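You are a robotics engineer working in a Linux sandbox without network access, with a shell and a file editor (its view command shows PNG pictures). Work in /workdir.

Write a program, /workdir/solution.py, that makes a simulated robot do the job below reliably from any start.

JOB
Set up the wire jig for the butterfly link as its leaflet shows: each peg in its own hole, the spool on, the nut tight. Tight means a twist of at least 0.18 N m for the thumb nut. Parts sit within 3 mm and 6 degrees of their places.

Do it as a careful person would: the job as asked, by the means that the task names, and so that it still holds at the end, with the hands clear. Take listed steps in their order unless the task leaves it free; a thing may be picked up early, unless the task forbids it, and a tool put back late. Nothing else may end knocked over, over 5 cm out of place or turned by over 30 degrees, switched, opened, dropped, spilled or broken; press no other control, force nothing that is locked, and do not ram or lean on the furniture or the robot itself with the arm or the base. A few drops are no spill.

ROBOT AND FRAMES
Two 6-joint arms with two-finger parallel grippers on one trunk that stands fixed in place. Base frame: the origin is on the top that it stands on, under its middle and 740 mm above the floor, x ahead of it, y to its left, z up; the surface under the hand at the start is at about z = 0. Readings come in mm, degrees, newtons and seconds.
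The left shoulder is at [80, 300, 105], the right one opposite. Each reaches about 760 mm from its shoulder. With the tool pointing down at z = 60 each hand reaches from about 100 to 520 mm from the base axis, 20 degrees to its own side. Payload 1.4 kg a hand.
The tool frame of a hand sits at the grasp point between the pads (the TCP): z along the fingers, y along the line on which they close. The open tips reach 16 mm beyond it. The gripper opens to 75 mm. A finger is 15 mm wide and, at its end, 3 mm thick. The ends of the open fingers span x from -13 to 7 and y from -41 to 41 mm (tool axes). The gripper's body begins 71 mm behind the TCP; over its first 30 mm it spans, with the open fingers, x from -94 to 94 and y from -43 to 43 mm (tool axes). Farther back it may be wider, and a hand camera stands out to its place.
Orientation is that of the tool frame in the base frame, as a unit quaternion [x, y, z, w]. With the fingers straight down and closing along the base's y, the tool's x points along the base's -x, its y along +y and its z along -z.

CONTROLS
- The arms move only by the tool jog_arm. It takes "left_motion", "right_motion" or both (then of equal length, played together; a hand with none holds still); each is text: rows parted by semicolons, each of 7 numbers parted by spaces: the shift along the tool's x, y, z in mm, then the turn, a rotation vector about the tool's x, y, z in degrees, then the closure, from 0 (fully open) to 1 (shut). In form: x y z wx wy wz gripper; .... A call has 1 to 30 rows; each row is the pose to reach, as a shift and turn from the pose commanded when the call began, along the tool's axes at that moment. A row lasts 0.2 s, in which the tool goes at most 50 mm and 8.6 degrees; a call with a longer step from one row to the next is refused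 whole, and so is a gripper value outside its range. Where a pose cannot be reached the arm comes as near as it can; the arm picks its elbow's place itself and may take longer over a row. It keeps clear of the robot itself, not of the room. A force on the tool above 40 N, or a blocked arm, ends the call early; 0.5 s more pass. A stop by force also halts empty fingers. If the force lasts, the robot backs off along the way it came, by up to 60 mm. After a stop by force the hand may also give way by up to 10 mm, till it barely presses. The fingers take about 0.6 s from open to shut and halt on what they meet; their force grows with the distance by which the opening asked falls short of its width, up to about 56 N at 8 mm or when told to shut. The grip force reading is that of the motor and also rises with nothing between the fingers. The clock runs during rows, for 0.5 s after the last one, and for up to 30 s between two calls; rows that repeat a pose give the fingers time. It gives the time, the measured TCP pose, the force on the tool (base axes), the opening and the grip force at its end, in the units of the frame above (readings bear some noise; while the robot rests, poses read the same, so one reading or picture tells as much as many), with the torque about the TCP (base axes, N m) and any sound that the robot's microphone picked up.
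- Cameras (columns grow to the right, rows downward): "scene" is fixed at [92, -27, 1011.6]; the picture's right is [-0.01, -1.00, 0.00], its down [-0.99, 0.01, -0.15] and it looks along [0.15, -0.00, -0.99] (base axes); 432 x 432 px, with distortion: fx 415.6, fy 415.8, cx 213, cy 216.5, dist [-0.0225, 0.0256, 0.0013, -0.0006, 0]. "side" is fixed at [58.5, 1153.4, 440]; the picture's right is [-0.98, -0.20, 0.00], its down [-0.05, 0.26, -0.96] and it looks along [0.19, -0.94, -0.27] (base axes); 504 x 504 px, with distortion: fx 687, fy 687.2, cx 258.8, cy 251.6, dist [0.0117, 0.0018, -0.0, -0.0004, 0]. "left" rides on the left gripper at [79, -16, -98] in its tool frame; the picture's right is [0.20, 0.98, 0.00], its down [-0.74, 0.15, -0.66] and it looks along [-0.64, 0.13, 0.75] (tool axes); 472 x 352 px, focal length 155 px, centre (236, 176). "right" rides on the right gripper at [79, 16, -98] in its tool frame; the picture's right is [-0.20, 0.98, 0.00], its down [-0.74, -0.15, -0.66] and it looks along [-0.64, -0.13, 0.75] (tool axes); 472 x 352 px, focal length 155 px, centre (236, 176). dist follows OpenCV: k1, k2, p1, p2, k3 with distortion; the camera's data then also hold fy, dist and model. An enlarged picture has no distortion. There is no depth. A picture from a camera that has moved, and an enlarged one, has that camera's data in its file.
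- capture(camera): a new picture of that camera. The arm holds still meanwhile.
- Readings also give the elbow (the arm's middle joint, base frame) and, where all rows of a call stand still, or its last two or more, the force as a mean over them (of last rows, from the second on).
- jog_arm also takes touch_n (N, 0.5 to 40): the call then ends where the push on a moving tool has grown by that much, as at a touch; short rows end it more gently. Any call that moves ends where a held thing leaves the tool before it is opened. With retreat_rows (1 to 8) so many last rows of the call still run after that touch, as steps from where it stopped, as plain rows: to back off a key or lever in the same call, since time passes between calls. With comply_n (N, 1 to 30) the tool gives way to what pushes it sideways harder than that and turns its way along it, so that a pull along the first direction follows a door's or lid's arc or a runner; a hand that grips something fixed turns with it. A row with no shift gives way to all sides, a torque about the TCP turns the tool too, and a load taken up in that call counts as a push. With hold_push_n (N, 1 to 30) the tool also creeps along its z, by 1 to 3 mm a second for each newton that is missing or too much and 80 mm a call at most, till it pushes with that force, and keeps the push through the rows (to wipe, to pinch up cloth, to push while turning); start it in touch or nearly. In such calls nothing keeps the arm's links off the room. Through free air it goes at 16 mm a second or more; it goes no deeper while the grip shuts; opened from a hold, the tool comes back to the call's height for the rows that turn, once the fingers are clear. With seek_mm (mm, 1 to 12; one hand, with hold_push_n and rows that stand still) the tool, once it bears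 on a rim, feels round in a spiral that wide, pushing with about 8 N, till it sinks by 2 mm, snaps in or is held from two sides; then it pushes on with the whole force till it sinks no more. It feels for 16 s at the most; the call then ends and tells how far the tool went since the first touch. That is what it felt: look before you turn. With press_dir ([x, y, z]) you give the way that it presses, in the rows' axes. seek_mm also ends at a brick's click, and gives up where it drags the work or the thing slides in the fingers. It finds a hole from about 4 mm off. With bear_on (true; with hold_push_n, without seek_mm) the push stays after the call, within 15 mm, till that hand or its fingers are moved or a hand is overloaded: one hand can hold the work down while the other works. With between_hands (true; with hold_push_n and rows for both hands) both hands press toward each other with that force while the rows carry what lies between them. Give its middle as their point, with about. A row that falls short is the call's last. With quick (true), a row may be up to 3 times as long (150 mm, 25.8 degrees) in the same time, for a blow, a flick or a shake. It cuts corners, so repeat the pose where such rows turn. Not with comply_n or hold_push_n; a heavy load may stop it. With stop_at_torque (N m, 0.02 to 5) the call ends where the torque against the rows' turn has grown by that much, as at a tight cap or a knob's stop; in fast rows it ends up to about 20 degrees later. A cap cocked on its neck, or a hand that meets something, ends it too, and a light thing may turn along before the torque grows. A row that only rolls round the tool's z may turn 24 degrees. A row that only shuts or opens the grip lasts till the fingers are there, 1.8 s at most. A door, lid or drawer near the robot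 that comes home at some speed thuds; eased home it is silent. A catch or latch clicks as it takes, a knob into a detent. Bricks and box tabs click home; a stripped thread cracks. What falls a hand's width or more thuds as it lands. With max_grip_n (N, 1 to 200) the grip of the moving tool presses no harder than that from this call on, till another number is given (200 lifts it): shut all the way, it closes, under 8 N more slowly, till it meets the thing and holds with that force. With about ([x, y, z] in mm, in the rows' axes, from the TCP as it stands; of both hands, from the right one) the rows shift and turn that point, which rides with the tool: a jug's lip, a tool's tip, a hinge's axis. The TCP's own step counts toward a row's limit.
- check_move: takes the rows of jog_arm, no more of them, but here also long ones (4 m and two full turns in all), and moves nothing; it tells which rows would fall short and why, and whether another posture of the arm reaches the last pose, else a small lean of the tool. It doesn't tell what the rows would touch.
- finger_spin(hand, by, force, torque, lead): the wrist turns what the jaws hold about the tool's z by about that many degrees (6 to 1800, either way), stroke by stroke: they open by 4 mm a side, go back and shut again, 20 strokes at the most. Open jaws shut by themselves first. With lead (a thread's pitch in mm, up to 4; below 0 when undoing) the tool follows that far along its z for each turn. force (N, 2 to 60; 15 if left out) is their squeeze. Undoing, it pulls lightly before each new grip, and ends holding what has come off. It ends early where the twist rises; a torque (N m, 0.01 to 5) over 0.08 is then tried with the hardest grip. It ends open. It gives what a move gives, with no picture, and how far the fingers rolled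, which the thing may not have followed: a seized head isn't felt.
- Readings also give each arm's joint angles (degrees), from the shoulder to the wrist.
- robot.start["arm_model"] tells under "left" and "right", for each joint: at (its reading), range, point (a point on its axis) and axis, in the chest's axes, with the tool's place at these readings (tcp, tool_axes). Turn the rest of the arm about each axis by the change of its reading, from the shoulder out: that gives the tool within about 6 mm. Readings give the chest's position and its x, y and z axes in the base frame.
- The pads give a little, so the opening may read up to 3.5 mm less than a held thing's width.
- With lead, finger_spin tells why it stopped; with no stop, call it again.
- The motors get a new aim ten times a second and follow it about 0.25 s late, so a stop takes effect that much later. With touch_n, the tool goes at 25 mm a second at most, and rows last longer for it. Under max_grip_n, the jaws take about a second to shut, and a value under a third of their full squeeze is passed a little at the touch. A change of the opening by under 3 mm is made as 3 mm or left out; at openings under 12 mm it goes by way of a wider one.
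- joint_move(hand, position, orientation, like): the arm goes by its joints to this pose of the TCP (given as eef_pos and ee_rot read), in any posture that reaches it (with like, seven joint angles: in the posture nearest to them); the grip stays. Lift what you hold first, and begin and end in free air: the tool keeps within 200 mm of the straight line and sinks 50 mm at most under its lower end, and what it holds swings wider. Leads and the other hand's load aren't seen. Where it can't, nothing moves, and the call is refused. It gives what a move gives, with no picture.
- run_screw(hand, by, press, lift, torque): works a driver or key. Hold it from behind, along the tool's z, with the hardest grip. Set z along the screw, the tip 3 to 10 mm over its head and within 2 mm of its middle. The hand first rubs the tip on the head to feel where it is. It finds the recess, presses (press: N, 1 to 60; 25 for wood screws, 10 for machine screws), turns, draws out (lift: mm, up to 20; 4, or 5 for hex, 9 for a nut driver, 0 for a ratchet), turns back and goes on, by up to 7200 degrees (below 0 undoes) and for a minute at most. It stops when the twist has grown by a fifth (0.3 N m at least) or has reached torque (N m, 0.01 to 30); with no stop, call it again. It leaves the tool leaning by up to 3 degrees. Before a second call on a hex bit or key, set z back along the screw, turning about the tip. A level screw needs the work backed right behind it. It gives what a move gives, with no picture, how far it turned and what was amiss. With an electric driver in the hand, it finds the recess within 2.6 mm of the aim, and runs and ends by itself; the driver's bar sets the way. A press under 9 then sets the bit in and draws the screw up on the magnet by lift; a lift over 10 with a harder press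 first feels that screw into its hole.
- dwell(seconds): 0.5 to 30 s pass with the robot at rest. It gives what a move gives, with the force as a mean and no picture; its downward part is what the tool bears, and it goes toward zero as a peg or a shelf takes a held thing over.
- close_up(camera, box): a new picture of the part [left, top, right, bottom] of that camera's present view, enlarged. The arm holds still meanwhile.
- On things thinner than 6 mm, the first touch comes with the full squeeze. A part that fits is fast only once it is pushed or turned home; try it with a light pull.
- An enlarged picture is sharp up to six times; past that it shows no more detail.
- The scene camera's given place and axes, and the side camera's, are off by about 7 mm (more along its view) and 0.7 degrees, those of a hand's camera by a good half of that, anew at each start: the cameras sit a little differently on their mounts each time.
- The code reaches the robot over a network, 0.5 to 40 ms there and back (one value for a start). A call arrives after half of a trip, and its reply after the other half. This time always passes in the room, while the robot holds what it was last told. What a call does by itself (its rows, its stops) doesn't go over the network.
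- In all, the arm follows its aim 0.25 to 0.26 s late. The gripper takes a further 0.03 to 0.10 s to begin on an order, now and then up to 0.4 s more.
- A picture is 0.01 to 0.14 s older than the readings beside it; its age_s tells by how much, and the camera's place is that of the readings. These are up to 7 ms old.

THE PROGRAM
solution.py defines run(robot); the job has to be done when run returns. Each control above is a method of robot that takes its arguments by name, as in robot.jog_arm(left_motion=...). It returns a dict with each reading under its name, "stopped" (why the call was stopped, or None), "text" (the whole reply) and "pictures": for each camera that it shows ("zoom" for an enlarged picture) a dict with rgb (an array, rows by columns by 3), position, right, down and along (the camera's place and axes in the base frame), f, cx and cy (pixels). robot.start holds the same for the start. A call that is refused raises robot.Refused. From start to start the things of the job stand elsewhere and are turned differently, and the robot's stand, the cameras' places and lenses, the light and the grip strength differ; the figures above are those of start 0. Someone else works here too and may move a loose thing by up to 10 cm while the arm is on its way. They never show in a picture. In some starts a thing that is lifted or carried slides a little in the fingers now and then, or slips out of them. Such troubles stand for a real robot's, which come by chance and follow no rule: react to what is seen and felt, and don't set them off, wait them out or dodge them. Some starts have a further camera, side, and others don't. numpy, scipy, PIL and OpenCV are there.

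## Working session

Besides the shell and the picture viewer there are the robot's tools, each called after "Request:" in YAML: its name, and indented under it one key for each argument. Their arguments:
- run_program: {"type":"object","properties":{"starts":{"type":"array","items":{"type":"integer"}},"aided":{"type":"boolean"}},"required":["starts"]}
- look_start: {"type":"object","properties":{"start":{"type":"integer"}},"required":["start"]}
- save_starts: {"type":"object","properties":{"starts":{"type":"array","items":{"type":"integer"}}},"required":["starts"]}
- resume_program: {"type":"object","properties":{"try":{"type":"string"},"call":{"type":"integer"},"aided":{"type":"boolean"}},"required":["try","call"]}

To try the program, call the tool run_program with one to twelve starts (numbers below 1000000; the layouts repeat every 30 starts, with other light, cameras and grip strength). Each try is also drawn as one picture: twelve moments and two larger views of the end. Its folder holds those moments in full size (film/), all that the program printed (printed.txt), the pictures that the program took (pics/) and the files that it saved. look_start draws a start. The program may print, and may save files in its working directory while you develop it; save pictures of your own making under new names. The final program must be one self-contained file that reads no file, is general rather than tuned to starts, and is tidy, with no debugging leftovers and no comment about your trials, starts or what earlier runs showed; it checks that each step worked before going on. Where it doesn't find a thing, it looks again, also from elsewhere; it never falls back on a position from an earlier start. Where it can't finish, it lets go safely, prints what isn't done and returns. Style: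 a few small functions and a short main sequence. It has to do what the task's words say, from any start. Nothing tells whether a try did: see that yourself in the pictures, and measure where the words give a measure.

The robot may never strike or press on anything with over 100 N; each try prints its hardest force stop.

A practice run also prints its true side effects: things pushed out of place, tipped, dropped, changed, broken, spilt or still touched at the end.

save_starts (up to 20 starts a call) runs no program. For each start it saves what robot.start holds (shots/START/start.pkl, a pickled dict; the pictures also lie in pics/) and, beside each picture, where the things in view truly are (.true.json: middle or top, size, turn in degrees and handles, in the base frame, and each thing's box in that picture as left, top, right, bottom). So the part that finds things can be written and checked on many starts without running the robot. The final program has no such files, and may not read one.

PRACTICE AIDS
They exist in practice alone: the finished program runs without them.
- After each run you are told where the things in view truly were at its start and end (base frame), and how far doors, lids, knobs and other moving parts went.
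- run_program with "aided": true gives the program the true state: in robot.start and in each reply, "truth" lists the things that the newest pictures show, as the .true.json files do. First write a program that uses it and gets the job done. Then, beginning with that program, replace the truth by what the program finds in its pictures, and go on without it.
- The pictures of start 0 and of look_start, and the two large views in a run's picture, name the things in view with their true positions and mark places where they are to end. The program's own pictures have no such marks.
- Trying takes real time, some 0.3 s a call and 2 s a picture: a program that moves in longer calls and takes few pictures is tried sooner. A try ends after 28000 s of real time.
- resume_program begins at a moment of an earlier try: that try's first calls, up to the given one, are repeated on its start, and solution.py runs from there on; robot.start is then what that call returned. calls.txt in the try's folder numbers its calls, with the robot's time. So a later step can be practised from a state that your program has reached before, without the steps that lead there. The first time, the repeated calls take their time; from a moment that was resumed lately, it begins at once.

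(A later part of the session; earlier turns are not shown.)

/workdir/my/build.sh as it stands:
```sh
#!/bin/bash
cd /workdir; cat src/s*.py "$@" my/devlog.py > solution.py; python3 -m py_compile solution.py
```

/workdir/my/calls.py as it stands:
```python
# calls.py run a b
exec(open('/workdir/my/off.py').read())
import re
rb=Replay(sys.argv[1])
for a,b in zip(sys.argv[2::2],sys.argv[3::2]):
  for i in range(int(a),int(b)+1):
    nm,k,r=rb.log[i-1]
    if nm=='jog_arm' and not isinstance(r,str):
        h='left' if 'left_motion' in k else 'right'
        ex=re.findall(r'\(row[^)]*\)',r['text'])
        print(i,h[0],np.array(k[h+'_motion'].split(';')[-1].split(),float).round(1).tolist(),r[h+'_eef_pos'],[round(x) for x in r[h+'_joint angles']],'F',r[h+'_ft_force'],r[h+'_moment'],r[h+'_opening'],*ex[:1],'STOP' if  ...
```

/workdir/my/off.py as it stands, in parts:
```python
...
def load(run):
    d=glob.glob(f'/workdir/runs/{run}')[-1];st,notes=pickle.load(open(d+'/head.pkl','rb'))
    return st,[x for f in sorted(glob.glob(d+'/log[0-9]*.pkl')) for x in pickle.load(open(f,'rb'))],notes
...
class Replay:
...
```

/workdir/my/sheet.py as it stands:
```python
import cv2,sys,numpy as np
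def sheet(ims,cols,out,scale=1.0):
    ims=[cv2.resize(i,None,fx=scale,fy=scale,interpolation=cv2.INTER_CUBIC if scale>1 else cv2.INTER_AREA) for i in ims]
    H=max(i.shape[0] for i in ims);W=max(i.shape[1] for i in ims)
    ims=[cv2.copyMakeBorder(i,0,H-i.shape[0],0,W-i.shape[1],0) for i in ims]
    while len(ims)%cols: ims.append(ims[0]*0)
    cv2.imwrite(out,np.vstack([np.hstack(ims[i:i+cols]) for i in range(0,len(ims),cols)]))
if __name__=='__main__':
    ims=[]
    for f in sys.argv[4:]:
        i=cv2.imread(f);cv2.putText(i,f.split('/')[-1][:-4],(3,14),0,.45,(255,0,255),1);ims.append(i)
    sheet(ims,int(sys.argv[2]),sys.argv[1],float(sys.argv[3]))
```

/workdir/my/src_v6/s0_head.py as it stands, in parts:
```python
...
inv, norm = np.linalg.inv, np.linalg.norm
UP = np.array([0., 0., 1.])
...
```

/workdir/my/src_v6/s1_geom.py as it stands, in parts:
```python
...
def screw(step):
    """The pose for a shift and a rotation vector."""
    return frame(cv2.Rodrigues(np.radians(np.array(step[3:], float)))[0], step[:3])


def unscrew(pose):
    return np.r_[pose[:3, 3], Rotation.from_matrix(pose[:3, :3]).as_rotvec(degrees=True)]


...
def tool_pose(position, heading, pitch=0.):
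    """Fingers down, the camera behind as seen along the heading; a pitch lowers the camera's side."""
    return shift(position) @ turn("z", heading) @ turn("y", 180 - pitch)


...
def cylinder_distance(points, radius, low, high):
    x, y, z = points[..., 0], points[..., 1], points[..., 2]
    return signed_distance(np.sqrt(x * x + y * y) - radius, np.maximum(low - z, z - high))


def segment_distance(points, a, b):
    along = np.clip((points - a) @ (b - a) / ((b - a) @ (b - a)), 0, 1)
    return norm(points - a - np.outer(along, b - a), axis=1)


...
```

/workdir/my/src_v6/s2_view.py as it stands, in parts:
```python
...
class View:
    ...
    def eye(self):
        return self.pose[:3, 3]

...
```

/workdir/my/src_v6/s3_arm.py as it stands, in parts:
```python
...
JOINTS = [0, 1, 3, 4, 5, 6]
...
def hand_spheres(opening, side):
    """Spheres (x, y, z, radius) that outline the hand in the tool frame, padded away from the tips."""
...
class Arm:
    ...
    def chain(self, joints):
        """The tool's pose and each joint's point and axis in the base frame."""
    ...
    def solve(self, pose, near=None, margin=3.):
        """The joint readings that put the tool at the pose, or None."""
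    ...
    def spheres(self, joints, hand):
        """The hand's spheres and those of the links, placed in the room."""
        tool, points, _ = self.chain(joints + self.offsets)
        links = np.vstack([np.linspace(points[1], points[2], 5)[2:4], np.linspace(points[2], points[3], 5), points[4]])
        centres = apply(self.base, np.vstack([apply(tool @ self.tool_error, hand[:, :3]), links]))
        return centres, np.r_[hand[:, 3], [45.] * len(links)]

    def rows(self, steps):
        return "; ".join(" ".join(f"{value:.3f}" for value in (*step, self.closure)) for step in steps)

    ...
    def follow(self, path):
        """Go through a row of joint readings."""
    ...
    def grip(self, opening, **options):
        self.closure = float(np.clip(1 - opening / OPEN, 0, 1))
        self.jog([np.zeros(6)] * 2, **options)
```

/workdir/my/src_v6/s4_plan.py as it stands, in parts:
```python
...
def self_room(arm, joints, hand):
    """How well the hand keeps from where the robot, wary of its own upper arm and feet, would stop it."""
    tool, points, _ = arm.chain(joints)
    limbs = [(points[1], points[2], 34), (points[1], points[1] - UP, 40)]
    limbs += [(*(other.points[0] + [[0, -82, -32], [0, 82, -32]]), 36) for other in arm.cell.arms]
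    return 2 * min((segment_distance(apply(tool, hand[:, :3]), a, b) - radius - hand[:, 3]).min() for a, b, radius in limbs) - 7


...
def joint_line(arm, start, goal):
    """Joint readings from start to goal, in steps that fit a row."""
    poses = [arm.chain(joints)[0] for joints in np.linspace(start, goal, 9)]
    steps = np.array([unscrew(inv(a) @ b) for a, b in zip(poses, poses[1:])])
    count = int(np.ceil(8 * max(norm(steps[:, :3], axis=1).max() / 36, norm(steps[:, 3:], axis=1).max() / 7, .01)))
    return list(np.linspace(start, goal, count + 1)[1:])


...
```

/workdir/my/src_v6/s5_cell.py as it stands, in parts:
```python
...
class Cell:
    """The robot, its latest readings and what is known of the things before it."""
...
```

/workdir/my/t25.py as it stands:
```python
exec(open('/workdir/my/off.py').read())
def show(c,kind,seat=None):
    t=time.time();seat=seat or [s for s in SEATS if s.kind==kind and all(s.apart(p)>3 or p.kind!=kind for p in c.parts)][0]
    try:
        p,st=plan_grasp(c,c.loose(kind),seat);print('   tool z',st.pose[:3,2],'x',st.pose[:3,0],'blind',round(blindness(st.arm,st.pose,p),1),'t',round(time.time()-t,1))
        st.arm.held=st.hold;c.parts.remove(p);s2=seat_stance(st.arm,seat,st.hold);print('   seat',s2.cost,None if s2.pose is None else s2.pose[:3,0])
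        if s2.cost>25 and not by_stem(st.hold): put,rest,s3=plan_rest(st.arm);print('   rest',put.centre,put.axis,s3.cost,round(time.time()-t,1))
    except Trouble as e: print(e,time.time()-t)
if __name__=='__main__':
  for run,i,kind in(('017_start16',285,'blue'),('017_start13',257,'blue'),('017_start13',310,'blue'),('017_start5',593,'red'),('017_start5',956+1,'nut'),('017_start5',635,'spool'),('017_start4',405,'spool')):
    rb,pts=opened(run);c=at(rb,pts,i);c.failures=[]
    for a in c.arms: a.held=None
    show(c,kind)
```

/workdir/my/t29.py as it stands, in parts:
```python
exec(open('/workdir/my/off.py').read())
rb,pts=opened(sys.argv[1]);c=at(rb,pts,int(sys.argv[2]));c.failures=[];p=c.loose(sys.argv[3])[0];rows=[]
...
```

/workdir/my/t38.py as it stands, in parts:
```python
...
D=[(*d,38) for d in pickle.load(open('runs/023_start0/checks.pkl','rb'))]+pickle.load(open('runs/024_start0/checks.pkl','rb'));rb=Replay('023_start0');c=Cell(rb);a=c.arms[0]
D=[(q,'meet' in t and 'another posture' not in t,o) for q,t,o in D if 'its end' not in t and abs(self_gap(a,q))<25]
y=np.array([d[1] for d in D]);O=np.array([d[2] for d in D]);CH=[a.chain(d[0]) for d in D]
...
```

```bash
cd /workdir && cat > my/probe.py <<'EOF'

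def run(robot):
    import pickle
    cell = Cell(robot); cell.base = np.eye(4)
    arm = cell.arms[0]; rng = np.random.default_rng(1); out = []
    for a in cell.arms:
        a.follow(joint_line(a, a.joints, a.parked))
    arm.grip(38)
    hand = hand_spheres(38., 1)
    while len(out) < 700:
        r, t, z = rng.uniform(50, 170), rng.uniform(-40, 130), rng.uniform(5, 120)
        p = np.array([r * np.cos(np.radians(t)), r * np.sin(np.radians(t)), z])
        pose = screw([*p, *rng.uniform(-35, 35, 2), 0]) @ tool_pose(0 * UP, rng.uniform(0, 360))
        q = arm.solve(pose)
        if q is None or self_room(arm, q, hand) < 10:
            continue
        c, rad = arm.spheres(q, hand)
        g = (cylinder_distance(c, 45, 0, 300) - rad).min()
        if not -25 < g < 45:
            continue
        try:
            text = robot.check_move(left_motion=arm.rows([unscrew(inv(arm.reading) @ arm.chain(q)[0])]))["text"]
        except robot.Refused as e:
            text = 'REF ' + str(e)
        out.append((q, text, 38))
    pickle.dump(out, open('checks.pkl', 'wb'))
EOF
my/build.sh my/probe.py; grep -n "def run\|_run" my/devlog.py | head
```

```text
24:_run = run
25:def run(robot):
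28:    try: _run(REC)
```

Request:
run_program:
  starts: [0]

```text
start 0: the program ran to its end; ended at 22 s after 703 calls; force stops 0; side effects: none; picture: runs/026_start0/film.png
truly, at the start (base frame, mm): small blue peg middle [166.0, -132.0, 15.0], turned -131.0 degrees; small blue peg middle [197.0, 52.0, 15.0], turned 40.0 degrees; small blue peg middle [436.0, -78.0, 25.0], turned -22.0 degrees; small blue peg middle [178.0, 88.0, 15.0], turned 149.0 degrees; medium red peg middle [392.0, 26.0, 25.0], turned 8.0 degrees; medium red peg middle [429.0, -171.0, 25.0], turned 71.0 degrees; large yellow peg middle [238.0, -253.0, 15.0], turned 32.0 degrees; large yellow peg middle [445.0, -10.0, 25.0], turned 154.0 degrees; copper wire spool middle [446.0, 221.0, 25.0], turned 96.0 degrees; brake collar middle [293.0, 279.0, 15.0], turned -116.0 degrees; thumb nut middle [226.0, 271.0, 17.0], turned -6.0 degrees; teal t-shirt middle [308.0, -470.0, 36.0], its own corners (two of the hem, then the upper outer ends) [[307.0, -549.0, 5.0], [304.0, -476.0, 5.0], [410.0, -427.0, 5.0], [228.0, -519.0, 5.0]], the middle of its top edge [337.0, -387.0, 9.0], 20% lying open; white basket middle [317.0, -473.0, 43.0], turned -4.0 degrees; wire jig middle [300.0, 82.0, 46.0], turned -94.0 degrees; short white ring cone middle [638.0, -325.0, 28.0], turned -94.0 degrees; tall white ring cone middle [671.0, -282.0, 40.0], turned -94.0 degrees
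truly, at the end (base frame, mm): small blue peg middle [166.0, -132.0, 15.0], turned -131.0 degrees; small blue peg middle [197.0, 52.0, 15.0], turned 40.0 degrees; small blue peg middle [436.0, -78.0, 25.0], turned -22.0 degrees; small blue peg middle [178.0, 88.0, 15.0], turned 149.0 degrees; medium red peg middle [392.0, 26.0, 25.0], turned 8.0 degrees; medium red peg middle [429.0, -171.0, 25.0], turned 71.0 degrees; large yellow peg middle [238.0, -253.0, 15.0], turned 32.0 degrees; large yellow peg middle [445.0, -10.0, 25.0], turned 154.0 degrees; copper wire spool middle [446.0, 221.0, 25.0], turned 96.0 degrees; brake collar middle [293.0, 279.0, 15.0], turned -116.0 degrees; thumb nut middle [226.0, 271.0, 17.0], turned -6.0 degrees; teal t-shirt middle [308.0, -470.0, 36.0], its own corners (two of the hem, then the upper outer ends) [[307.0, -549.0, 5.0], [304.0, -476.0, 5.0], [410.0, -427.0, 5.0], [228.0, -519.0, 5.0]], the middle of its top edge [337.0, -387.0, 9.0], 20% lying open; white basket middle [317.0, -473.0, 43.0], turned -4.0 degrees; wire jig middle [300.0, 82.0, 46.0], turned -94.0 degrees
```

```bash
cd /workdir && my/build.sh; cat > my/t42.py <<'EOF'
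exec(open('/workdir/my/off.py').read())
from scipy.optimize import minimize
import collections,re
D=pickle.load(open('runs/026_start0/checks.pkl','rb'));rb=Replay('026_start0');c=Cell(rb);c.base=np.eye(4);a=c.arms[0]
print(collections.Counter(re.sub(r'[-\d.]+','#',t)[:200] for q,t,o in D).most_common(8))
D=[(q,'meet' in t and 'another posture' not in t) for q,t,o in D if 'its end' not in t and 'REF' not in t]
y=np.array([d[1] for d in D]);hand=hand_spheres(38.,1)
S=[a.spheres(d[0],hand) for d in D];C=np.array([s[0] for s in S]);R=S[0][1]
def gap(v): 
    return np.array([(cylinder_distance(x-[v[1],v[2],0],v[0],-50,v[3])-R).min() for x in C])
g=gap([45,0,0,300])
for lo in range(-25,45,5): m=(g>=lo)&(g<lo+5);print(lo,m.sum(),y[m].sum(),end=' | ')
print()
for top in (60,100,140,200,300):
  f=lambda v:np.log(1/(.01+.99/(1+np.exp(np.clip(gap(v)*(2*y-1)/3,-40,40))))).sum()
  r=minimize(f,[50,0,0,top],method='Nelder-Mead',options=dict(initial_simplex=np.array([50,0,0,top])+np.vstack([np.zeros(4),10*np.eye(4)]),maxfev=150));print(r.fun,r.x)
EOF
python3 my/t42.py
```

```text
[('left hand would fall short: row # (row #: joint # at its end (# is at the shoulder); short by # mm and # degrees; another posture of the arm reaches the last pose)', 546), ('left hand would fall short: row # (row #: joint # at its end (# is at the shoulder); short by # mm and # degrees; no clear posture reaches the last pose from here; it does with the tool turned by [#, ', 80), ('left hand would fall short: row # (row #: joint # at its end (# is at the shoulder); short by # mm and # degrees; no clear posture reaches the last pose from here)', 46), ('every row is in reach', 20), ("left hand would fall short: row # (row #: the arm would meet the robot's body; short by # mm and # degrees; another posture of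 the arm reaches the last pose)", 8)]
-25 0 0 | -20 0 0 | -15 0 0 | -10 3 0 | -5 1 0 | 0 3 0 | 5 2 0 | 10 2 0 | 15 1 0 | 20 2 0 | 25 5 0 | 30 4 0 | 35 3 0 | 40 2 0 | 
0.0 [-116.27   32.12  -25.09  145.28]
0.0 [-90.29   1.34   8.97 162.93]
0.0 [-112.29    4.27   11.45  223.12]
0.0 [-112.29   11.45    4.27  283.12]
0.0 [-112.29   11.45    4.27  373.45]
```

```bash
cd /workdir && python3 - <<'EOF'
s=open('my/t42.py').read()
s=s.replace("D=[(q,'meet' in t and 'another posture' not in t) for q,t,o in D if 'its end' not in t and 'REF' not in t]","D=[(q,'no clear' in t) for q,t,o in D]").replace("print(collections","#print(collections")
open('my/t42.py','w').write(s)
EOF
python3 my/t42.py
```

```text
-25 82 38 | -20 65 27 | -15 72 27 | -10 68 13 | -5 58 11 | 0 50 3 | 5 51 4 | 10 47 0 | 15 46 1 | 20 47 2 | 25 36 0 | 30 32 0 | 35 28 0 | 40 18 0 | 
211.24676382924156 [48.59 -7.88 -0.21 77.73]
211.24651588392098 [48.62 -7.89 -0.24 77.74]
211.2515759730613 [48.54 -7.88 -0.15 77.73]
290.95379877129847 [ 27.87  -5.94   2.52 248.37]
288.952553512211 [ 27.67  -5.91   2.66 296.79]
```

```bash
cd /workdir && cat >> my/t42.py <<'EOF'
H=np.vstack([hand,np.tile([0,0,-300,0],(len(R)-len(hand),1))])
grp=np.where(H[:,2]>-10,0,np.where(H[:,2]>-65,1,np.where(H[:,0]>0,2,3)))
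def gap(v):
    d=np.array([segment_distance(x,np.array([v[1],0,-50.]),np.array([v[1],0,v[2]])) for x in C])
    return (d-v[0]-R-np.r_[v[3],v[4],v[5],0][grp]).min(1)
f=lambda v:np.log(1/(.01+.99/(1+np.exp(np.clip(gap(v)*(2*y-1)/3,-40,40))))).sum()
v0=np.array([50,0,40,5,0,0.])
r=minimize(f,v0,method='Nelder-Mead',options=dict(initial_simplex=v0+np.vstack([np.zeros(6),10*np.eye(6)]),maxfev=500));print(r.fun,r.x)
g=gap(r.x)
for lo in range(-25,45,5): m=(g>=lo)&(g<lo+5);print(lo,m.sum(),y[m].sum(),end=' | ')
print()
T=np.array([a.chain(d[0])[0] for d in D])
for i in np.flatnonzero(g*(2*y-1)>8)[:25]: print(D[i][0].round(),y[i],T[i,:3,3].round(),round(g[i]),round(self_room(a,D[i][0],hand)))
EOF
sed -i 's/^for top in (60,100,140,200,300)/for top in ()/' my/t42.py; python3 my/t42.py; grep -n "TROUBLE\|plan" runs/025_start77/notes.txt | tail -14 | cut -c1-230
```

```text
-25 82 38 | -20 65 27 | -15 72 27 | -10 68 13 | -5 58 11 | 0 50 3 | 5 51 4 | 10 47 0 | 15 46 1 | 20 47 2 | 25 36 0 | 30 32 0 | 35 28 0 | 40 18 0 | 
185.52113327052035 [ 48.89  -5.38  50.16   3.98  -0.18 -39.98]
-25 9 9 | -20 16 16 | -15 20 20 | -10 22 19 | -5 21 14 | 0 41 12 | 5 33 4 | 10 41 3 | 15 51 4 | 20 45 3 | 25 34 1 | 30 52 5 | 35 35 3 | 40 47 3 | 
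[120.  -6. 119.  69.  71. -34.] True [-64. 149.  87.] 75 92
[111. -14. 125.  57.  70.  16.] True [-79. 127. 100.] 47 140
[117.   0. 125.  67.  83. 108.] True [-93. 134.  43.] 21 132
[ 110.  -12.  137.   53.   60. -111.] True [-61. 106.  33.] 33 142
[123.  -9. 118.  57. 111.   6.] True [-27.  67. 108.] 18 139
[ 94.  25.  76.  85.  93. -54.] True [ 82. -34. 119.] 38 236
[116.  -9. 119.  58.  89. -17.] True [-35.  79.  95.] 16 123
[127.  21. 100.  83.  93.  22.] True [-78. 132.  72.] 31 169
[118.  15. 101.  80.  87. -43.] True [-32.  81.  82.] 10 188
[116.   4. 119.  85. 100.  85.] True [-23. 162.  70.] 34 83
[124.  17.  95.  85.  81. -31.] True [-77. 103. 101.] 54 144
[125.  12. 101.  75.  98. -35.] True [-48.  65.  94.] 9 187
[118.  11. 106.  74.  82.  -6.] True [-64. 111.  81.] 35 118
[115.  -6. 129.  63.  75. -35.] True [-30. 154.  49.] 45 63
[ 87.  39.  64.  75. 103. -10.] True [ 125. -100.   77.] 84 88
[110. -15. 129.  62. 127.  26.] True [ 82. 105.  95.] 48 56
[119.   3. 110.  80. 104.  78.] True [-49. 112.  92.] 45 193
[110. -12. 135.  58.  72. -95.] True [-20. 111.  36.] 23 119
[122.   9. 122.  73. 109.  -6.] False [ 31. 139.  59.] -9 38
[118.  -7. 121.  57.  77. -35.] True [-59.  97.  75.] 32 142
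[114.   9. 122.  67.  72. -27.] True [-43. 155.  38.] 19 69
[124.   5. 105.  71.  98.   5.] True [-63.  87. 103.] 37 149
[124.  13. 112.  63.  81. -19.] True [-85. 105.  40.] 33 146
[120.  10. 118.  64.  78. -83.] True [-53.  90.  21.] 11 205
[127.  14.  97.  85. 112.  60.] True [-69.  87. 104.] 54 263
374:847 TROUBLE the left hand did not get there
385:883 plan blue [-114.95 -233.94    8.5 ] 105 left cost 20.34 10.74 hold [18.42  0.   12.5 ] [ 1. -0. -0.] open 14.00 [ 62.84  -5.83 136.16  38.37  40.96 -10.79]
387:888 plan blue [-116.91 -237.74    7.  ] 90 left cost 43.76 10.76 hold [-1.59  2.67 16.05] [ 0.65  0.73 -0.22] open 35.00 [ 89.66 -24.64 138.73  46.79  82.53  70.05]
390:912 TROUBLE the left hand did not get there
521:1053 TROUBLE no blue is to be seen
532:1085 plan blue [-114.95 -233.95    8.5 ] 105 left cost 20.13 10.77 hold [18.42  0.   12.5 ] [ 1. -0. -0.] open 14.00 [ 62.85  -5.83 136.16  38.37  40.96 -10.79]
534:1090 plan blue [-116.73 -237.5     7.  ] 90 left cost 39.69 21.29 hold [ 5.29 -0.   13.53] [ 0.77  0.   -0.64] open 21.86 [104.67 -45.57 153.4   27.57  99.58  35.73]
536:1093 plan blue [-104.03 -233.65    7.  ] 90 left cost 43.47 25.07 hold [ 5.29  0.   13.53] [ 0.77  0.   -0.64] open 21.86 [101.56 -42.34 152.63  24.74  98.13  33.99]
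539:1109 TROUBLE the left hand did not get there
550:1146 plan blue [-114.95 -233.95    8.5 ] 105 left cost 20.08 10.72 hold [18.42  0.   12.5 ] [ 1. -0. -0.] open 14.00 [ 62.84  -5.83 136.16  38.37  40.96 -10.8 ]
552:1151 plan blue [-116.37 -238.12    7.  ] 90 left cost 42.69 24.29 hold [ 5.29  0.   13.53] [ 0.77  0.   -0.64] open 21.86 [104.76 -45.38 153.36  27.41  99.59  35.72]
554:1154 plan blue [-102.56 -234.97    7.  ] 90 left cost 49.54 31.14 hold [ 3.07  0.   15.06] [ 0.77  0.   -0.64] open 21.86 [102.25 -42.42 152.7   24.81  98.43  34.33]
558:1170 TROUBLE the left hand did not get there
559:1170 TROUBLE final the blue could not be fitted
```

```bash
cd /workdir && sed -n 532,539p runs/025_start77/notes.txt | cut -c1-200; python3 my/calls.py 025_start77 1100 1109 | cut -c1-220; cat > my/t43.py <<'EOF'
exec(open('/workdir/my/off.py').read())
rb=Replay('025_start77');c=Cell(rb);c.base=np.eye(4);a=c.arms[0]
for i in (845,911,1108,1169):
    r=rb.log[i-1][2];q=np.array(r['left_joint angles'])[JOINTS];hand=hand_spheres(r['left_opening'],1)
    x,R=a.spheres(q,hand);d=segment_distance(x,np.array([-5,0,0.]),np.array([-5,0,50.]))-R-49
    print(i,q,r['left_eef_pos'],d.min(),hand[d.argmin()] if d.argmin()<len(hand) else 'link',self_room(a,q,hand))
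EOF
python3 my/t43.py
```

```text
1085 plan blue [-114.95 -233.95    8.5 ] 105 left cost 20.13 10.77 hold [18.42  0.   12.5 ] [ 1. -0. -0.] open 14.00 [ 62.85  -5.83 136.16  38.37  40.96 -10.79]
1090 sight blue [-116.73 -237.5     7.  ] raw 7.00 moved [-1.78 -3.55 -1.5 ] tilt 90.00 turned 15.02 score 1.56
1090 plan blue [-116.73 -237.5     7.  ] 90 left cost 39.69 21.29 hold [ 5.29 -0.   13.53] [ 0.77  0.   -0.64] open 21.86 [104.67 -45.57 153.4   27.57  99.58  35.73]
1093 sight blue [-104.03 -233.65    7.  ] raw 9.36 moved [12.7   3.85  0.  ] tilt 90.05 turned 0.87 score 1.50
1093 plan blue [-104.03 -233.65    7.  ] 90 left cost 43.47 25.07 hold [ 5.29  0.   13.53] [ 0.77  0.   -0.64] open 21.86 [101.56 -42.34 152.63  24.74  98.13  33.99]
1096 sight blue [-106.03 -234.7     7.  ] raw 9.44 moved [-2.   -1.06  0.  ] tilt 90.05 turned 0.25 score 1.54
1102 sight blue [-106.2  -234.53    6.7 ] raw 7.84 moved [-0.17  0.18 -0.3 ] tilt 90.11 turned 0.39 score 1.50
1109 TROUBLE the left hand did not get there
1100 l [0.4, 1.0, 0.2, 0.0, 0.0, 0.0, 0.7] [2.8, 69.3, 59.2] [104, -42, 0, 156, 21, 100, 36] F [0.5, -0.4, 1.0] [0.04, -0.03, 0.0] 22.1 
1101 l [0.7, 0.8, 0.5, 0.0, 0.0, 0.0, 0.7] [3.1, 70.7, 56.9] [104, -42, 0, 156, 21, 100, 36] F [0.0, -0.6, 1.3] [0.05, -0.02, -0.03] 22.1 
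1103 l [-0.3, -0.1, -0.7, 0.0, 0.0, 0.0, 0.7] [2.9, 70.4, 58.4] [105, -42, 0, 156, 21, 100, 36] F [0.8, 0.2, 0.3] [0.05, -0.01, -0.02] 22.1 
1104 l [14.9, 0.9, 16.2, -0.6, -0.0, -0.8, 0.7] [1.8, 71.1, 54.3] [105, -41, 0, 157, 20, 100, 36] F [0.4, -0.3, 0.3] [0.03, -0.01, -0.04] 22.1 (row 2: the arm would meet the robot's body; short by 10.0 mm and 0.0 degrees
1105 l [11.2, 0.3, 13.9, -0.4, -0.4, -0.7, 0.7] [1.8, 70.8, 54.3] [105, -41, 0, 157, 20, 100, 36] F [0.5, -0.3, 1.0] [0.04, 0.02, -0.03] 22.1 (row 1: the arm would meet the robot's body; short by 9.0 mm and 0.0 degrees) 
1106 l [11.5, 0.4, 13.7, -0.3, -0.3, -0.6, 0.7] [1.8, 70.8, 54.3] [105, -41, 0, 157, 20, 100, 36] F [0.5, 0.0, 0.5] [0.02, 0.0, -0.04] 22.1 (row 1: the arm would meet the robot's body; short by 10.0 mm and 0.0 degrees) 
1107 l [11.5, 0.4, 13.7, -0.3, -0.3, -0.6, 0.7] [1.8, 70.8, 54.3] [105, -41, 0, 157, 20, 100, 36] F [0.2, 0.6, 0.6] [0.03, -0.01, -0.03] 22.1 (row 1: the arm would meet the robot's body; short by 9.0 mm and 0.0 degrees) 
1108 l [11.5, 0.4, 13.7, -0.3, -0.3, -0.6, 0.7] [1.8, 70.8, 54.3] [105, -41, 0, 157, 20, 100, 36] F [0.5, -0.1, 0.7] [0.03, -0.02, -0.05] 22.1 (row 1: the arm would meet the robot's body; short by 9.0 mm and 0.0 degrees)
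1109 l [11.5, 0.4, 13.7, -0.3, -0.3, -0.6, 0.7] [1.8, 70.8, 54.3] [105, -41, 0, 157, 20, 100, 36] F [0.1, 0.7, 1.0] [-0.01, 0.01, -0.02] 22.1 (row 1: the arm would meet the robot's body; short by 10.0 mm and 0.0 degrees)
845 [105.3 -42.2 157.5  20.  100.6  36.8] [2.2, 71.6, 53.7] 4.139727882147007 [ -5.  -13.9  16.    0. ] 101.07212682028566
911 [ 90.5 -21.3 140.5  41.2  82.5  71.1] [-5.0, 68.6, 58.9] -6.1908603461040315 [ -9.7  -21.9   10.     0.36] 149.46035130284508
1108 [105.1 -41.4 156.7  20.4 100.   36.2] [1.8, 70.8, 54.3] 3.3803505716337483 [ -5.   -14.05  16.     0.  ] 106.03361029285654
1169 [107.2 -41.1 160.   17.9 101.7  37.8] [-1.4, 77.8, 37.5] 10.346289706211785 [ -5.   -14.05  16.     0.  ] 80.31846274135643
```

```bash
cd /workdir && grep -n "plan\|TROUBLE" runs/025_start77/notes.txt | head -22 | cut -c1-210; cat my/t41.py
```

```text
9:69 plan blue [ 59.47 -88.37  30.  ] 0 right cost 0.64 0.04 hold [ 0.5  0.  12. ] [-0. -0. -1.] open 26.86 [ 59.16   9.52 103.68  65.99  87.45   4.06]
34:109 plan blue [133.78 -84.63  30.  ] 0 right cost 0.99 0.04 hold [ 0.5  0.  12. ] [-0.  0. -1.] open 26.86 [ 45.4   -0.78 114.83  65.13  87.45   5.29]
60:156 plan blue [ -6.29 159.49  30.  ] 0 left cost 1.24 0.62 hold [ 0.5 -0.  12. ] [-0. -0. -1.] open 26.86 [ 28.78  33.61  69.14  73.4   87.64 100.3 ]
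86:204 plan blue [118.12 -13.94  25.5 ] 45 left cost 13.11 9.88 hold [ 4.52 -0.   13.93] [ 0.5   0.   -0.87] open 26.86 [62.2  38.02 61.75 61.65 86.07 -5.52]
94:224 TROUBLE the left hand did not get there
105:262 plan blue [117.82 -14.17  25.5 ] 45 left cost 17.33 14.11 hold [ 4.52  0.   13.93] [ 0.5   0.   -0.87] open 26.86 [62.22 37.93 61.89 61.59 86.07 -5.51]
111:289 TROUBLE the blue sits badly in the fingers
113:291 TROUBLE stopped in row 9 (left hand): the held thing left the tool; the commanded pose is now the measured one
124:325 plan blue [-114.95 -233.94    8.5 ] 105 left cost 20.07 10.71 hold [18.42  0.   12.5 ] [ 1. -0. -0.] open 14.00 [ 62.84  -5.83 136.16  38.37  40.96 -10.8 ]
126:330 plan blue [-116.78 -237.9     7.  ] 90 left cost 39.69 21.29 hold [ 5.29  0.   13.53] [ 0.77  0.   -0.64] open 21.86 [104.78 -45.52 153.39  27.54  99.61  35.76]
128:333 plan blue [-102.95 -234.19    7.  ] 90 left cost 45.70 27.30 hold [ 3.07 -0.   15.06] [ 0.77  0.   -0.64] open 21.86 [102.07 -42.66 152.77  24.95  98.35  34.24]
131:351 TROUBLE the left hand did not get there
142:386 plan blue [-114.95 -233.94    8.5 ] 105 left cost 20.12 10.76 hold [18.42  0.   12.5 ] [ 1. -0. -0.] open 14.00 [ 62.84  -5.83 136.16  38.37  40.96 -10.79]
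144:391 plan blue [-116.94 -237.84    7.  ] 90 left cost 41.85 8.85 hold [-4.38 -2.43 14.39] [-0.54 -0.7  -0.46] open 35.00 [138.42  -4.84 133.85  52.55 119.18 -61.94]
146:395 plan blue [-110.96 -235.5    14.63] 90 left cost 23.12 7.12 hold [ 0.5 -0.  14. ] [ 1. -0. -0.] open 21.86 [ 62.94   1.65 130.39  50.96  42.78 -10.03]
148:399 plan blue [-118.68 -239.31    7.  ] 90 left cost 40.07 7.07 hold [-3.88 -2.47 14.04] [-0.55 -0.7  -0.45] open 35.00 [138.72  -1.53 131.35  54.94 118.95 -61.57]
150:403 TROUBLE it is not clear how the blue lies
161:441 plan blue [-114.95 -233.94    8.5 ] 105 left cost 20.10 10.74 hold [18.42  0.   12.5 ] [ 1. -0. -0.] open 14.00 [ 62.84  -5.83 136.16  38.37  40.96 -10.79]
163:446 plan blue [-116.73 -237.95    7.  ] 90 left cost 42.68 24.28 hold [ 5.29  0.   13.53] [ 0.77 -0.   -0.64] open 21.86 [104.83 -45.49 153.38  27.55  99.69  35.86]
165:449 plan blue [-101.84 -234.12    7.  ] 90 left cost 49.90 31.50 hold [ 3.08  0.   15.06] [ 0.77 -0.   -0.64] open 21.86 [102.01 -42.34 152.69  24.72  98.44  34.33]
168:465 TROUBLE the left hand did not get there
179:500 plan blue [-114.95 -233.95    8.5 ] 105 left cost 20.09 10.73 hold [18.42  0.   12.5 ] [ 1. -0. -0.] open 14.00 [ 62.84  -5.83 136.16  38.37  40.96 -10.8 ]
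exec(open('/workdir/my/t25.py').read().replace("__name__=='__main__'","0"))
for run,i,kind in(('022_start34',463,'collar'),('022_start34',474,'collar'),('022_start46',577,'nut'),('022_start46',584,'nut'),('022_start47',203,'blue'),('022_start44',None,'nut'),('022_start39',None,'collar'),('022_start35',None,'nut'),('022_start42',None,'nut')):
    rb,pts=opened(run)
    if i is None: i=[j for j,n in rb.notes if n.startswith('plan '+kind)][:2][-1]+1
    c=at(rb,pts,i);c.failures=[]
    for a in c.arms: a.held=None
    print(run,i);show(c,kind)
```

```bash
cd /workdir && sed -n 86,113p runs/025_start77/notes.txt | grep -v "survey\|^[0-9]* part" | cut -c1-200; cat my/off.py | head -70; grep -o "small blue peg middle [^;]*" runs/025_start77/*.txt | head
```

```text
204 plan blue [118.12 -13.94  25.5 ] 45 left cost 13.11 9.88 hold [ 4.52 -0.   13.93] [ 0.5   0.   -0.87] open 26.86 [62.2  38.02 61.75 61.65 86.07 -5.52]
207 sight blue [120.56 -15.6   26.  ] raw 24.95 moved [ 2.44 -1.66  0.5 ] tilt 43.14 turned 2.33 score 1.16
214 sight blue [121.   -15.44  26.43] raw 20.09 moved [0.44 0.16 0.43] tilt 45.39 turned 7.07 score 1.35
218 TOUCH [ 0.36  0.38 -4.76] [-1.55 -1.12  9.7 ] 1.10
219 TOUCH [ 0.41  0.19 -0.  ] [-2.29 -0.77  8.8 ] 1.10
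220 TOUCH [0.3  0.7  0.68] [-1.82 -0.96  8.4 ] 1.10
222 sight blue [120.9  -17.4   25.21] raw 25.40 moved [-0.1  -1.96 -1.22] tilt 51.33 turned 7.68 score 0.90
223 TOUCH [ 1.73 -1.44 -5.78] [-1.63 -1.51 15.4 ] 1.10
224 TROUBLE the left hand did not get there
229 jig moved [-0.06 -0.    0.    0.    0.    0.01]
230 still [1.82, 1.83, 1.83]
261 jig 28 [-0.83 -0.83 -1.56 -0.19 -0.17  0.22]
262 SEATED blue [ 0.94  0.32 19.25] 13.65 -0.16
262 plan blue [117.82 -14.17  25.5 ] 45 left cost 17.33 14.11 hold [ 4.52  0.   13.93] [ 0.5   0.   -0.87] open 26.86 [62.22 37.93 61.89 61.59 86.07 -5.51]
267 sight blue [120.04 -14.7   26.  ] raw 29.06 moved [ 2.22 -0.53  0.5 ] tilt 43.38 turned 3.45 score 1.20
274 sight blue [120.73 -16.01  26.12] raw 24.49 moved [ 0.69 -1.31  0.12] tilt 43.82 turned 1.68 score 1.21
281 sight blue [120.97 -19.23  24.75] raw 20.33 moved [ 0.24 -3.22 -1.37] tilt 48.00 turned 5.17 score 1.00
287 closing [-1.39 -0.14 -0.38] [ 0.5  -0.   -0.87]
289 held [-0.99 -0.56 14.29] raw [-1.01 -0.56 14.31] moved [-4.12 -0.56  0.74] axis [ 0.53  0.02 -0.85] turned 2.43 score 0.35 open 12.50
289 TROUBLE the blue sits badly in the fingers
290 lay [-95. 110.  30.] [0. 0. 1.] 0.47
291 TROUBLE stopped in row 9 (left hand): the held thing left the tool; the commanded pose is now the measured one
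# offline helpers: exec this to get the program's namespace + log loading + replay
import glob,pickle,sys,os,time,json
sys.path.insert(0,'/workdir/my')
from sheet import sheet
exec(compile(''.join(open(f).read() for f in sorted(glob.glob('/workdir/src/s*.py'))),'/workdir/solution.py','exec'))
np.set_printoptions(precision=2, suppress=True, linewidth=200)
def note(*a): print(*a)
def load(run):
    d=glob.glob(f'/workdir/runs/{run}')[-1];st,notes=pickle.load(open(d+'/head.pkl','rb'))
    return st,[x for f in sorted(glob.glob(d+'/log[0-9]*.pkl')) for x in pickle.load(open(f,'rb'))],notes
def kind_of(name):
    for k in SHAPES:
        if k in name and 'cone' not in name: return k
class Replay:
    class Refused(Exception): pass
    def __init__(s,run): s.start,s.log,s.notes=load(run);s.i=0
    def __getattr__(s,name):
        def f(**k):
            n,kk,r=s.log[s.i];s.i+=1
            assert n==name,(s.i,n,name)
            if isinstance(r,str): raise s.Refused(r)
            return r
        return f
DSS=[1,3,4,9,10,12,13,14,16,17,30]
def ds(s):
    D=pickle.load(open(f'/workdir/my/ds_{s}.pkl','rb'))
    for v in D['fing']+D['tiles']+D['sights']+[t[k] for t in D['th'] for k in('scene','hand') if t[k]]: v.rgb=v.rgb.astype(np.float32)
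    return D
def bgr(v): return np.clip(v.rgb,0,255).astype(np.uint8)[...,::-1].copy()
def crop(im,c,h,out=None):
    r=cv2.getRectSubPix(im,(int(2*h),int(2*h)),(float(c[0]),float(c[1])))
    return cv2.resize(r,(out,out),interpolation=cv2.INTER_CUBIC) if out else r
def label(im,s): cv2.putText(im,s,(2,12),0,.4,(255,0,255));return im
def draw(v,p,out=128,rad=30,txt='',least=.2):
    c=v.pixels(p.centre);r=rad*v.f/((p.centre-v.eye)@v.pose[:3,2]);im=crop(bgr(v),c,r,out);k=out/int(2*r)
    pts,px,n,w=outline(p,v);w=w*v.shows(pts)
    for u,ww in zip(px,w):
        if ww>least: cv2.circle(im,tuple(np.round(((u-c)*k+out/2-.5)*16).astype(int)),4,(0,255,0) if ww>.9 else (255,0,255),-1,cv2.LINE_AA,4)
    return label(im,txt)
def shot(*a): pass
def mkview(e):
    import types
    v=View(e['pic'],e['pose']);v.arm=types.SimpleNamespace(lens=e['lens'],opening=e['opening']);v.opening=e['opening'];return v
def grid(ims,n,f):
    ims=ims+[ims[0]*0]*(-len(ims)%n);cv2.imwrite(f,np.vstack([np.hstack(ims[i:i+n]) for i in range(0,len(ims),n)]))
def at(rb,pts,i):
    """cell just before call i (1-based)"""
    cell=Cell(rb);cell.state=([rb.start]+[x[2] for x in rb.log[:i-1] if 'left_eef_pos' in x[2]])[-1];d=pts[i-1]
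    vars(cell).update(d['cell']);cell.parts=[Part(*p) for p in d['parts']]
    for a,(v,h) in zip(cell.arms,d['arms']): vars(a).update(v);a.held=h and Part(*h)
    return cell
def view_at(rb,pts,i):
    cell=at(rb,pts,i);nm,k,r=rb.log[i-1];pic=r['pictures']['zoom']
    if k['camera']=='scene': return cell,View(pic,cell.scene_pose)
    a=cell.arms[k['camera']=='right'];return cell,View(pic,a.local@a.corrected(camera_pose(pic)@inv(a.mount),a.joints)@a.lens,a)
def opened(run):
    d=glob.glob(f'/workdir/runs/{run}')[-1];return Replay(run),pickle.load(open(d+'/points.pkl','rb'))
def nominal(s):
    cell=pickle.load(open(f'/workdir/my/ds_{s}.pkl','rb'))['cell'];cell.failures=[]
    for a in cell.arms: a.local=np.eye(4);a.held=None
    return cell
```

```bash
cd /workdir && cat src/s2c_survey.py; sed -n '/^def look_around/,$p' src/s5_cell.py; sed -n '/^class Part/,$p' src/s1_geom.py; grep -n "def directions" -A8 src/s1_geom.py;  grep -n "def box_distance" -A4 src/s1_geom.py
```

```text
def distinct(scores, scale):
    """The scores, capped by how much they fall off 5 mm away; along a mere straight edge they do not."""
    ring = np.abs(np.hypot(*np.mgrid[-6 * scale:6 * scale + 1, -6 * scale:6 * scale + 1]) - 5 * scale) < .7
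    return np.minimum(scores, 2.5 * (scores - [cv2.dilate(layer, ring.astype(np.uint8)) for layer in scores]))


def may_be_loose(cell, centre, eye):
    """Whether something seen there is within reach, and neither a known part nor the furniture."""
    sight = centre + unit(eye - centre) * np.arange(-30, 100, 3)[:, None]
    known = any(part.distance(sight).min() < 2 for part in cell.parts)
    in_reach = min(norm(centre - arm.foot) for arm in cell.arms) < 620
    return in_reach and not known and room_distance(cell, sight[sight[:, 2] >= centre[2]]).min() > -6


def likely_places(cell, kind, tiles):
    """The places in the tiles (view, centre, radius) that look most like that kind of part."""
    axes, found, places = directions(22.5 if kind in ("collar", "nut") else 30, 90), [], []
    for view, centre, radius in tiles:
        scores, ray = match(view, kind, centre, radius, axes, 1)
        scores = distinct(scores, 1)
        best = scores.max(0)
        peaks = np.argwhere((best == ndimage.maximum_filter(best, 15)) & (best > .4))
        found += [(best[row, col], axes[scores[:, row, col].argmax()], view.eye, ray(row, col)) for row, col in peaks]
    for _, axis, eye, ray in sorted(found, key=lambda peak: -peak[0]):
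        centre = resting(kind, axis, eye, ray).centre
        if may_be_loose(cell, centre, eye) and all(norm(centre - other) > 13 for other in places):
            places.append(centre)
            yield centre


def seen_from_afar(kind, view, centre):
    axes = all_axes(kind)
    scores, ray = match(view, kind, centre, 10, axes, 2)
    scores[0] += .1
    middle = np.s_[:, 9:-9, 9:-9]
    i, row, col = np.unravel_index(scores[middle].argmax(), scores[middle].shape)
    part = resting(kind, axes[i], view.eye, ray(row + 9, col + 9))
    part.score = distinct(scores[i:i + 1], 2)[middle][0, row, col]
    return part


def survey(cell, tiles):
    """Add to the known parts those that the tiles show. From afar, a place where a try has failed counts for less."""
    arm = tiles[0][0].arm
    for kind in ("blue", "red", "spool", "yellow", "nut", "collar"):
        missing = len(PATTERN.get(kind, [kind])) - sum(part.kind == kind for part in cell.parts)
        places = itertools.islice(likely_places(cell, kind, tiles), missing and missing + 2)
        found = [seen_from_afar(kind, look(cell, arm, place, 44), place) for place in places]
        note('survey', kind, [(p.centre.round(0).tolist(), round(p.tilt), round(float(p.score), 2)) for p in found])  #dbg
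        for part in found:
            part.score -= 0 if arm else .08 * sum(norm(pose[:3, 3] - part.centre) < 30 for pose in cell.failures)
        cell.parts += [part for part in sorted(found, key=lambda part: -part.score)[:missing] if part.score > (.8 if arm else .62)]


def look_around(cell):
    """See whether the fitted pegs are still in their holes, and where the loose parts are."""
    follow_jig(cell)
    view = look(cell, None, HOLES.mean(0), 90)
    note('still', [round(float(locate(part, view, 3, [], [2] * 6).score), 2) for part in cell.parts if part.fitted and not part.shape.bore])  #dbg
    cell.parts = [part for part in cell.parts if part.fitted and (part.shape.bore or locate(part, view, 3, [], [2] * 6).score > .7)]
    if len(cell.parts) < len(SEATS):
        survey(cell, [(look(cell, None, centre, 175), centre, 150) for centre in TILES])


def search(cell, kind):
    """Look farther out for a part that is missing, and then from the hands."""
    survey(cell, [(look(cell, None, centre, 175), centre, 150) for centre in OUTER_TILES])
    for x, y in itertools.product(range(-330, 400, 140), (-170, -40, 90, 190)):
        if cell.loose(kind):
            return
        centre = np.array([x, y, 15.])
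        arm = min(cell.arms, key=lambda arm: norm(arm.foot - centre))
        spots = [centre + [*offset, 0] for offset in itertools.product((-35, 35), repeat=2)]
        for joints in postures_over(arm, centre, [(0, 25)]):
            park(cell.other(arm))
            with contextlib.suppress(Trouble):
                travel(arm, joints)
                survey(cell, [(look(cell, arm, spot, 65), spot, 45) for spot in spots])
    if not cell.loose(kind):
        cell.failures.clear()
        raise Trouble(f"no {kind} is to be seen")


class Part:
    kind: str
    pose: np.ndarray
    score: float = 0.
    fitted: bool = False

    @property
    def shape(self):
        return SHAPES[self.kind]

    @property
    def centre(self):
        return self.pose[:3, 3]

    @property
    def axis(self):
        return self.pose[:3, 2]

    @property
    def nose(self):
        """The middle of the end that goes first when it is fitted."""
        return self.centre - (self.shape.half + self.shape.stem) * self.axis

    @property
    def tilt(self):
        return angle_between(UP, self.axis)

    def apart(self, other):
        """How far the two middles lie apart, seen from above."""
        return norm((self.centre - other.centre)[:2])

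    def distance(self, points):
        local, shape = apply(inv(self.pose), points), self.shape
        return np.minimum(cylinder_distance(local, shape.radius, -shape.half, shape.half),
                          cylinder_distance(local, shape.stem_radius, -shape.half - shape.stem, 0))


# where the parts belong, in the leaflet's order
SEATS = [Part(kind, shift(place + SHAPES[kind].half * UP), fitted=True) for kind, place in
         [(kind, HOLES[7 * row + col]) for kind, holes in PATTERN.items() for row, col in holes]
         + [("spool", STUD), ("collar", STUD + 30 * UP), ("nut", STUD + 44 * UP)]]


48:def directions(step, max_tilt):
49-    """Evenly spread axes, up to a tilt from upright."""
50-    tilts = np.radians(np.arange(0, max_tilt + 1, step))
51-    return np.array([[np.sin(tilt) * np.cos(angle), np.sin(tilt) * np.sin(angle), np.cos(tilt)] for tilt in tilts
52-                     for angle in np.linspace(0, 2 * np.pi, max(1, round(360 / step * np.sin(tilt))), endpoint=False)])
53-
54-
55-def aligned(pose, hold, goal):
56-    """The tool pose, turned least from the given one, that puts a part so held at the goal."""
72:def box_distance(points, box):
73-    return signed_distance(*(np.maximum(low - points[..., i], points[..., i] - high) for i, (low, high) in enumerate(box.T)))
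74-
75-
76-def cylinder_distance(points, radius, low, high):
```

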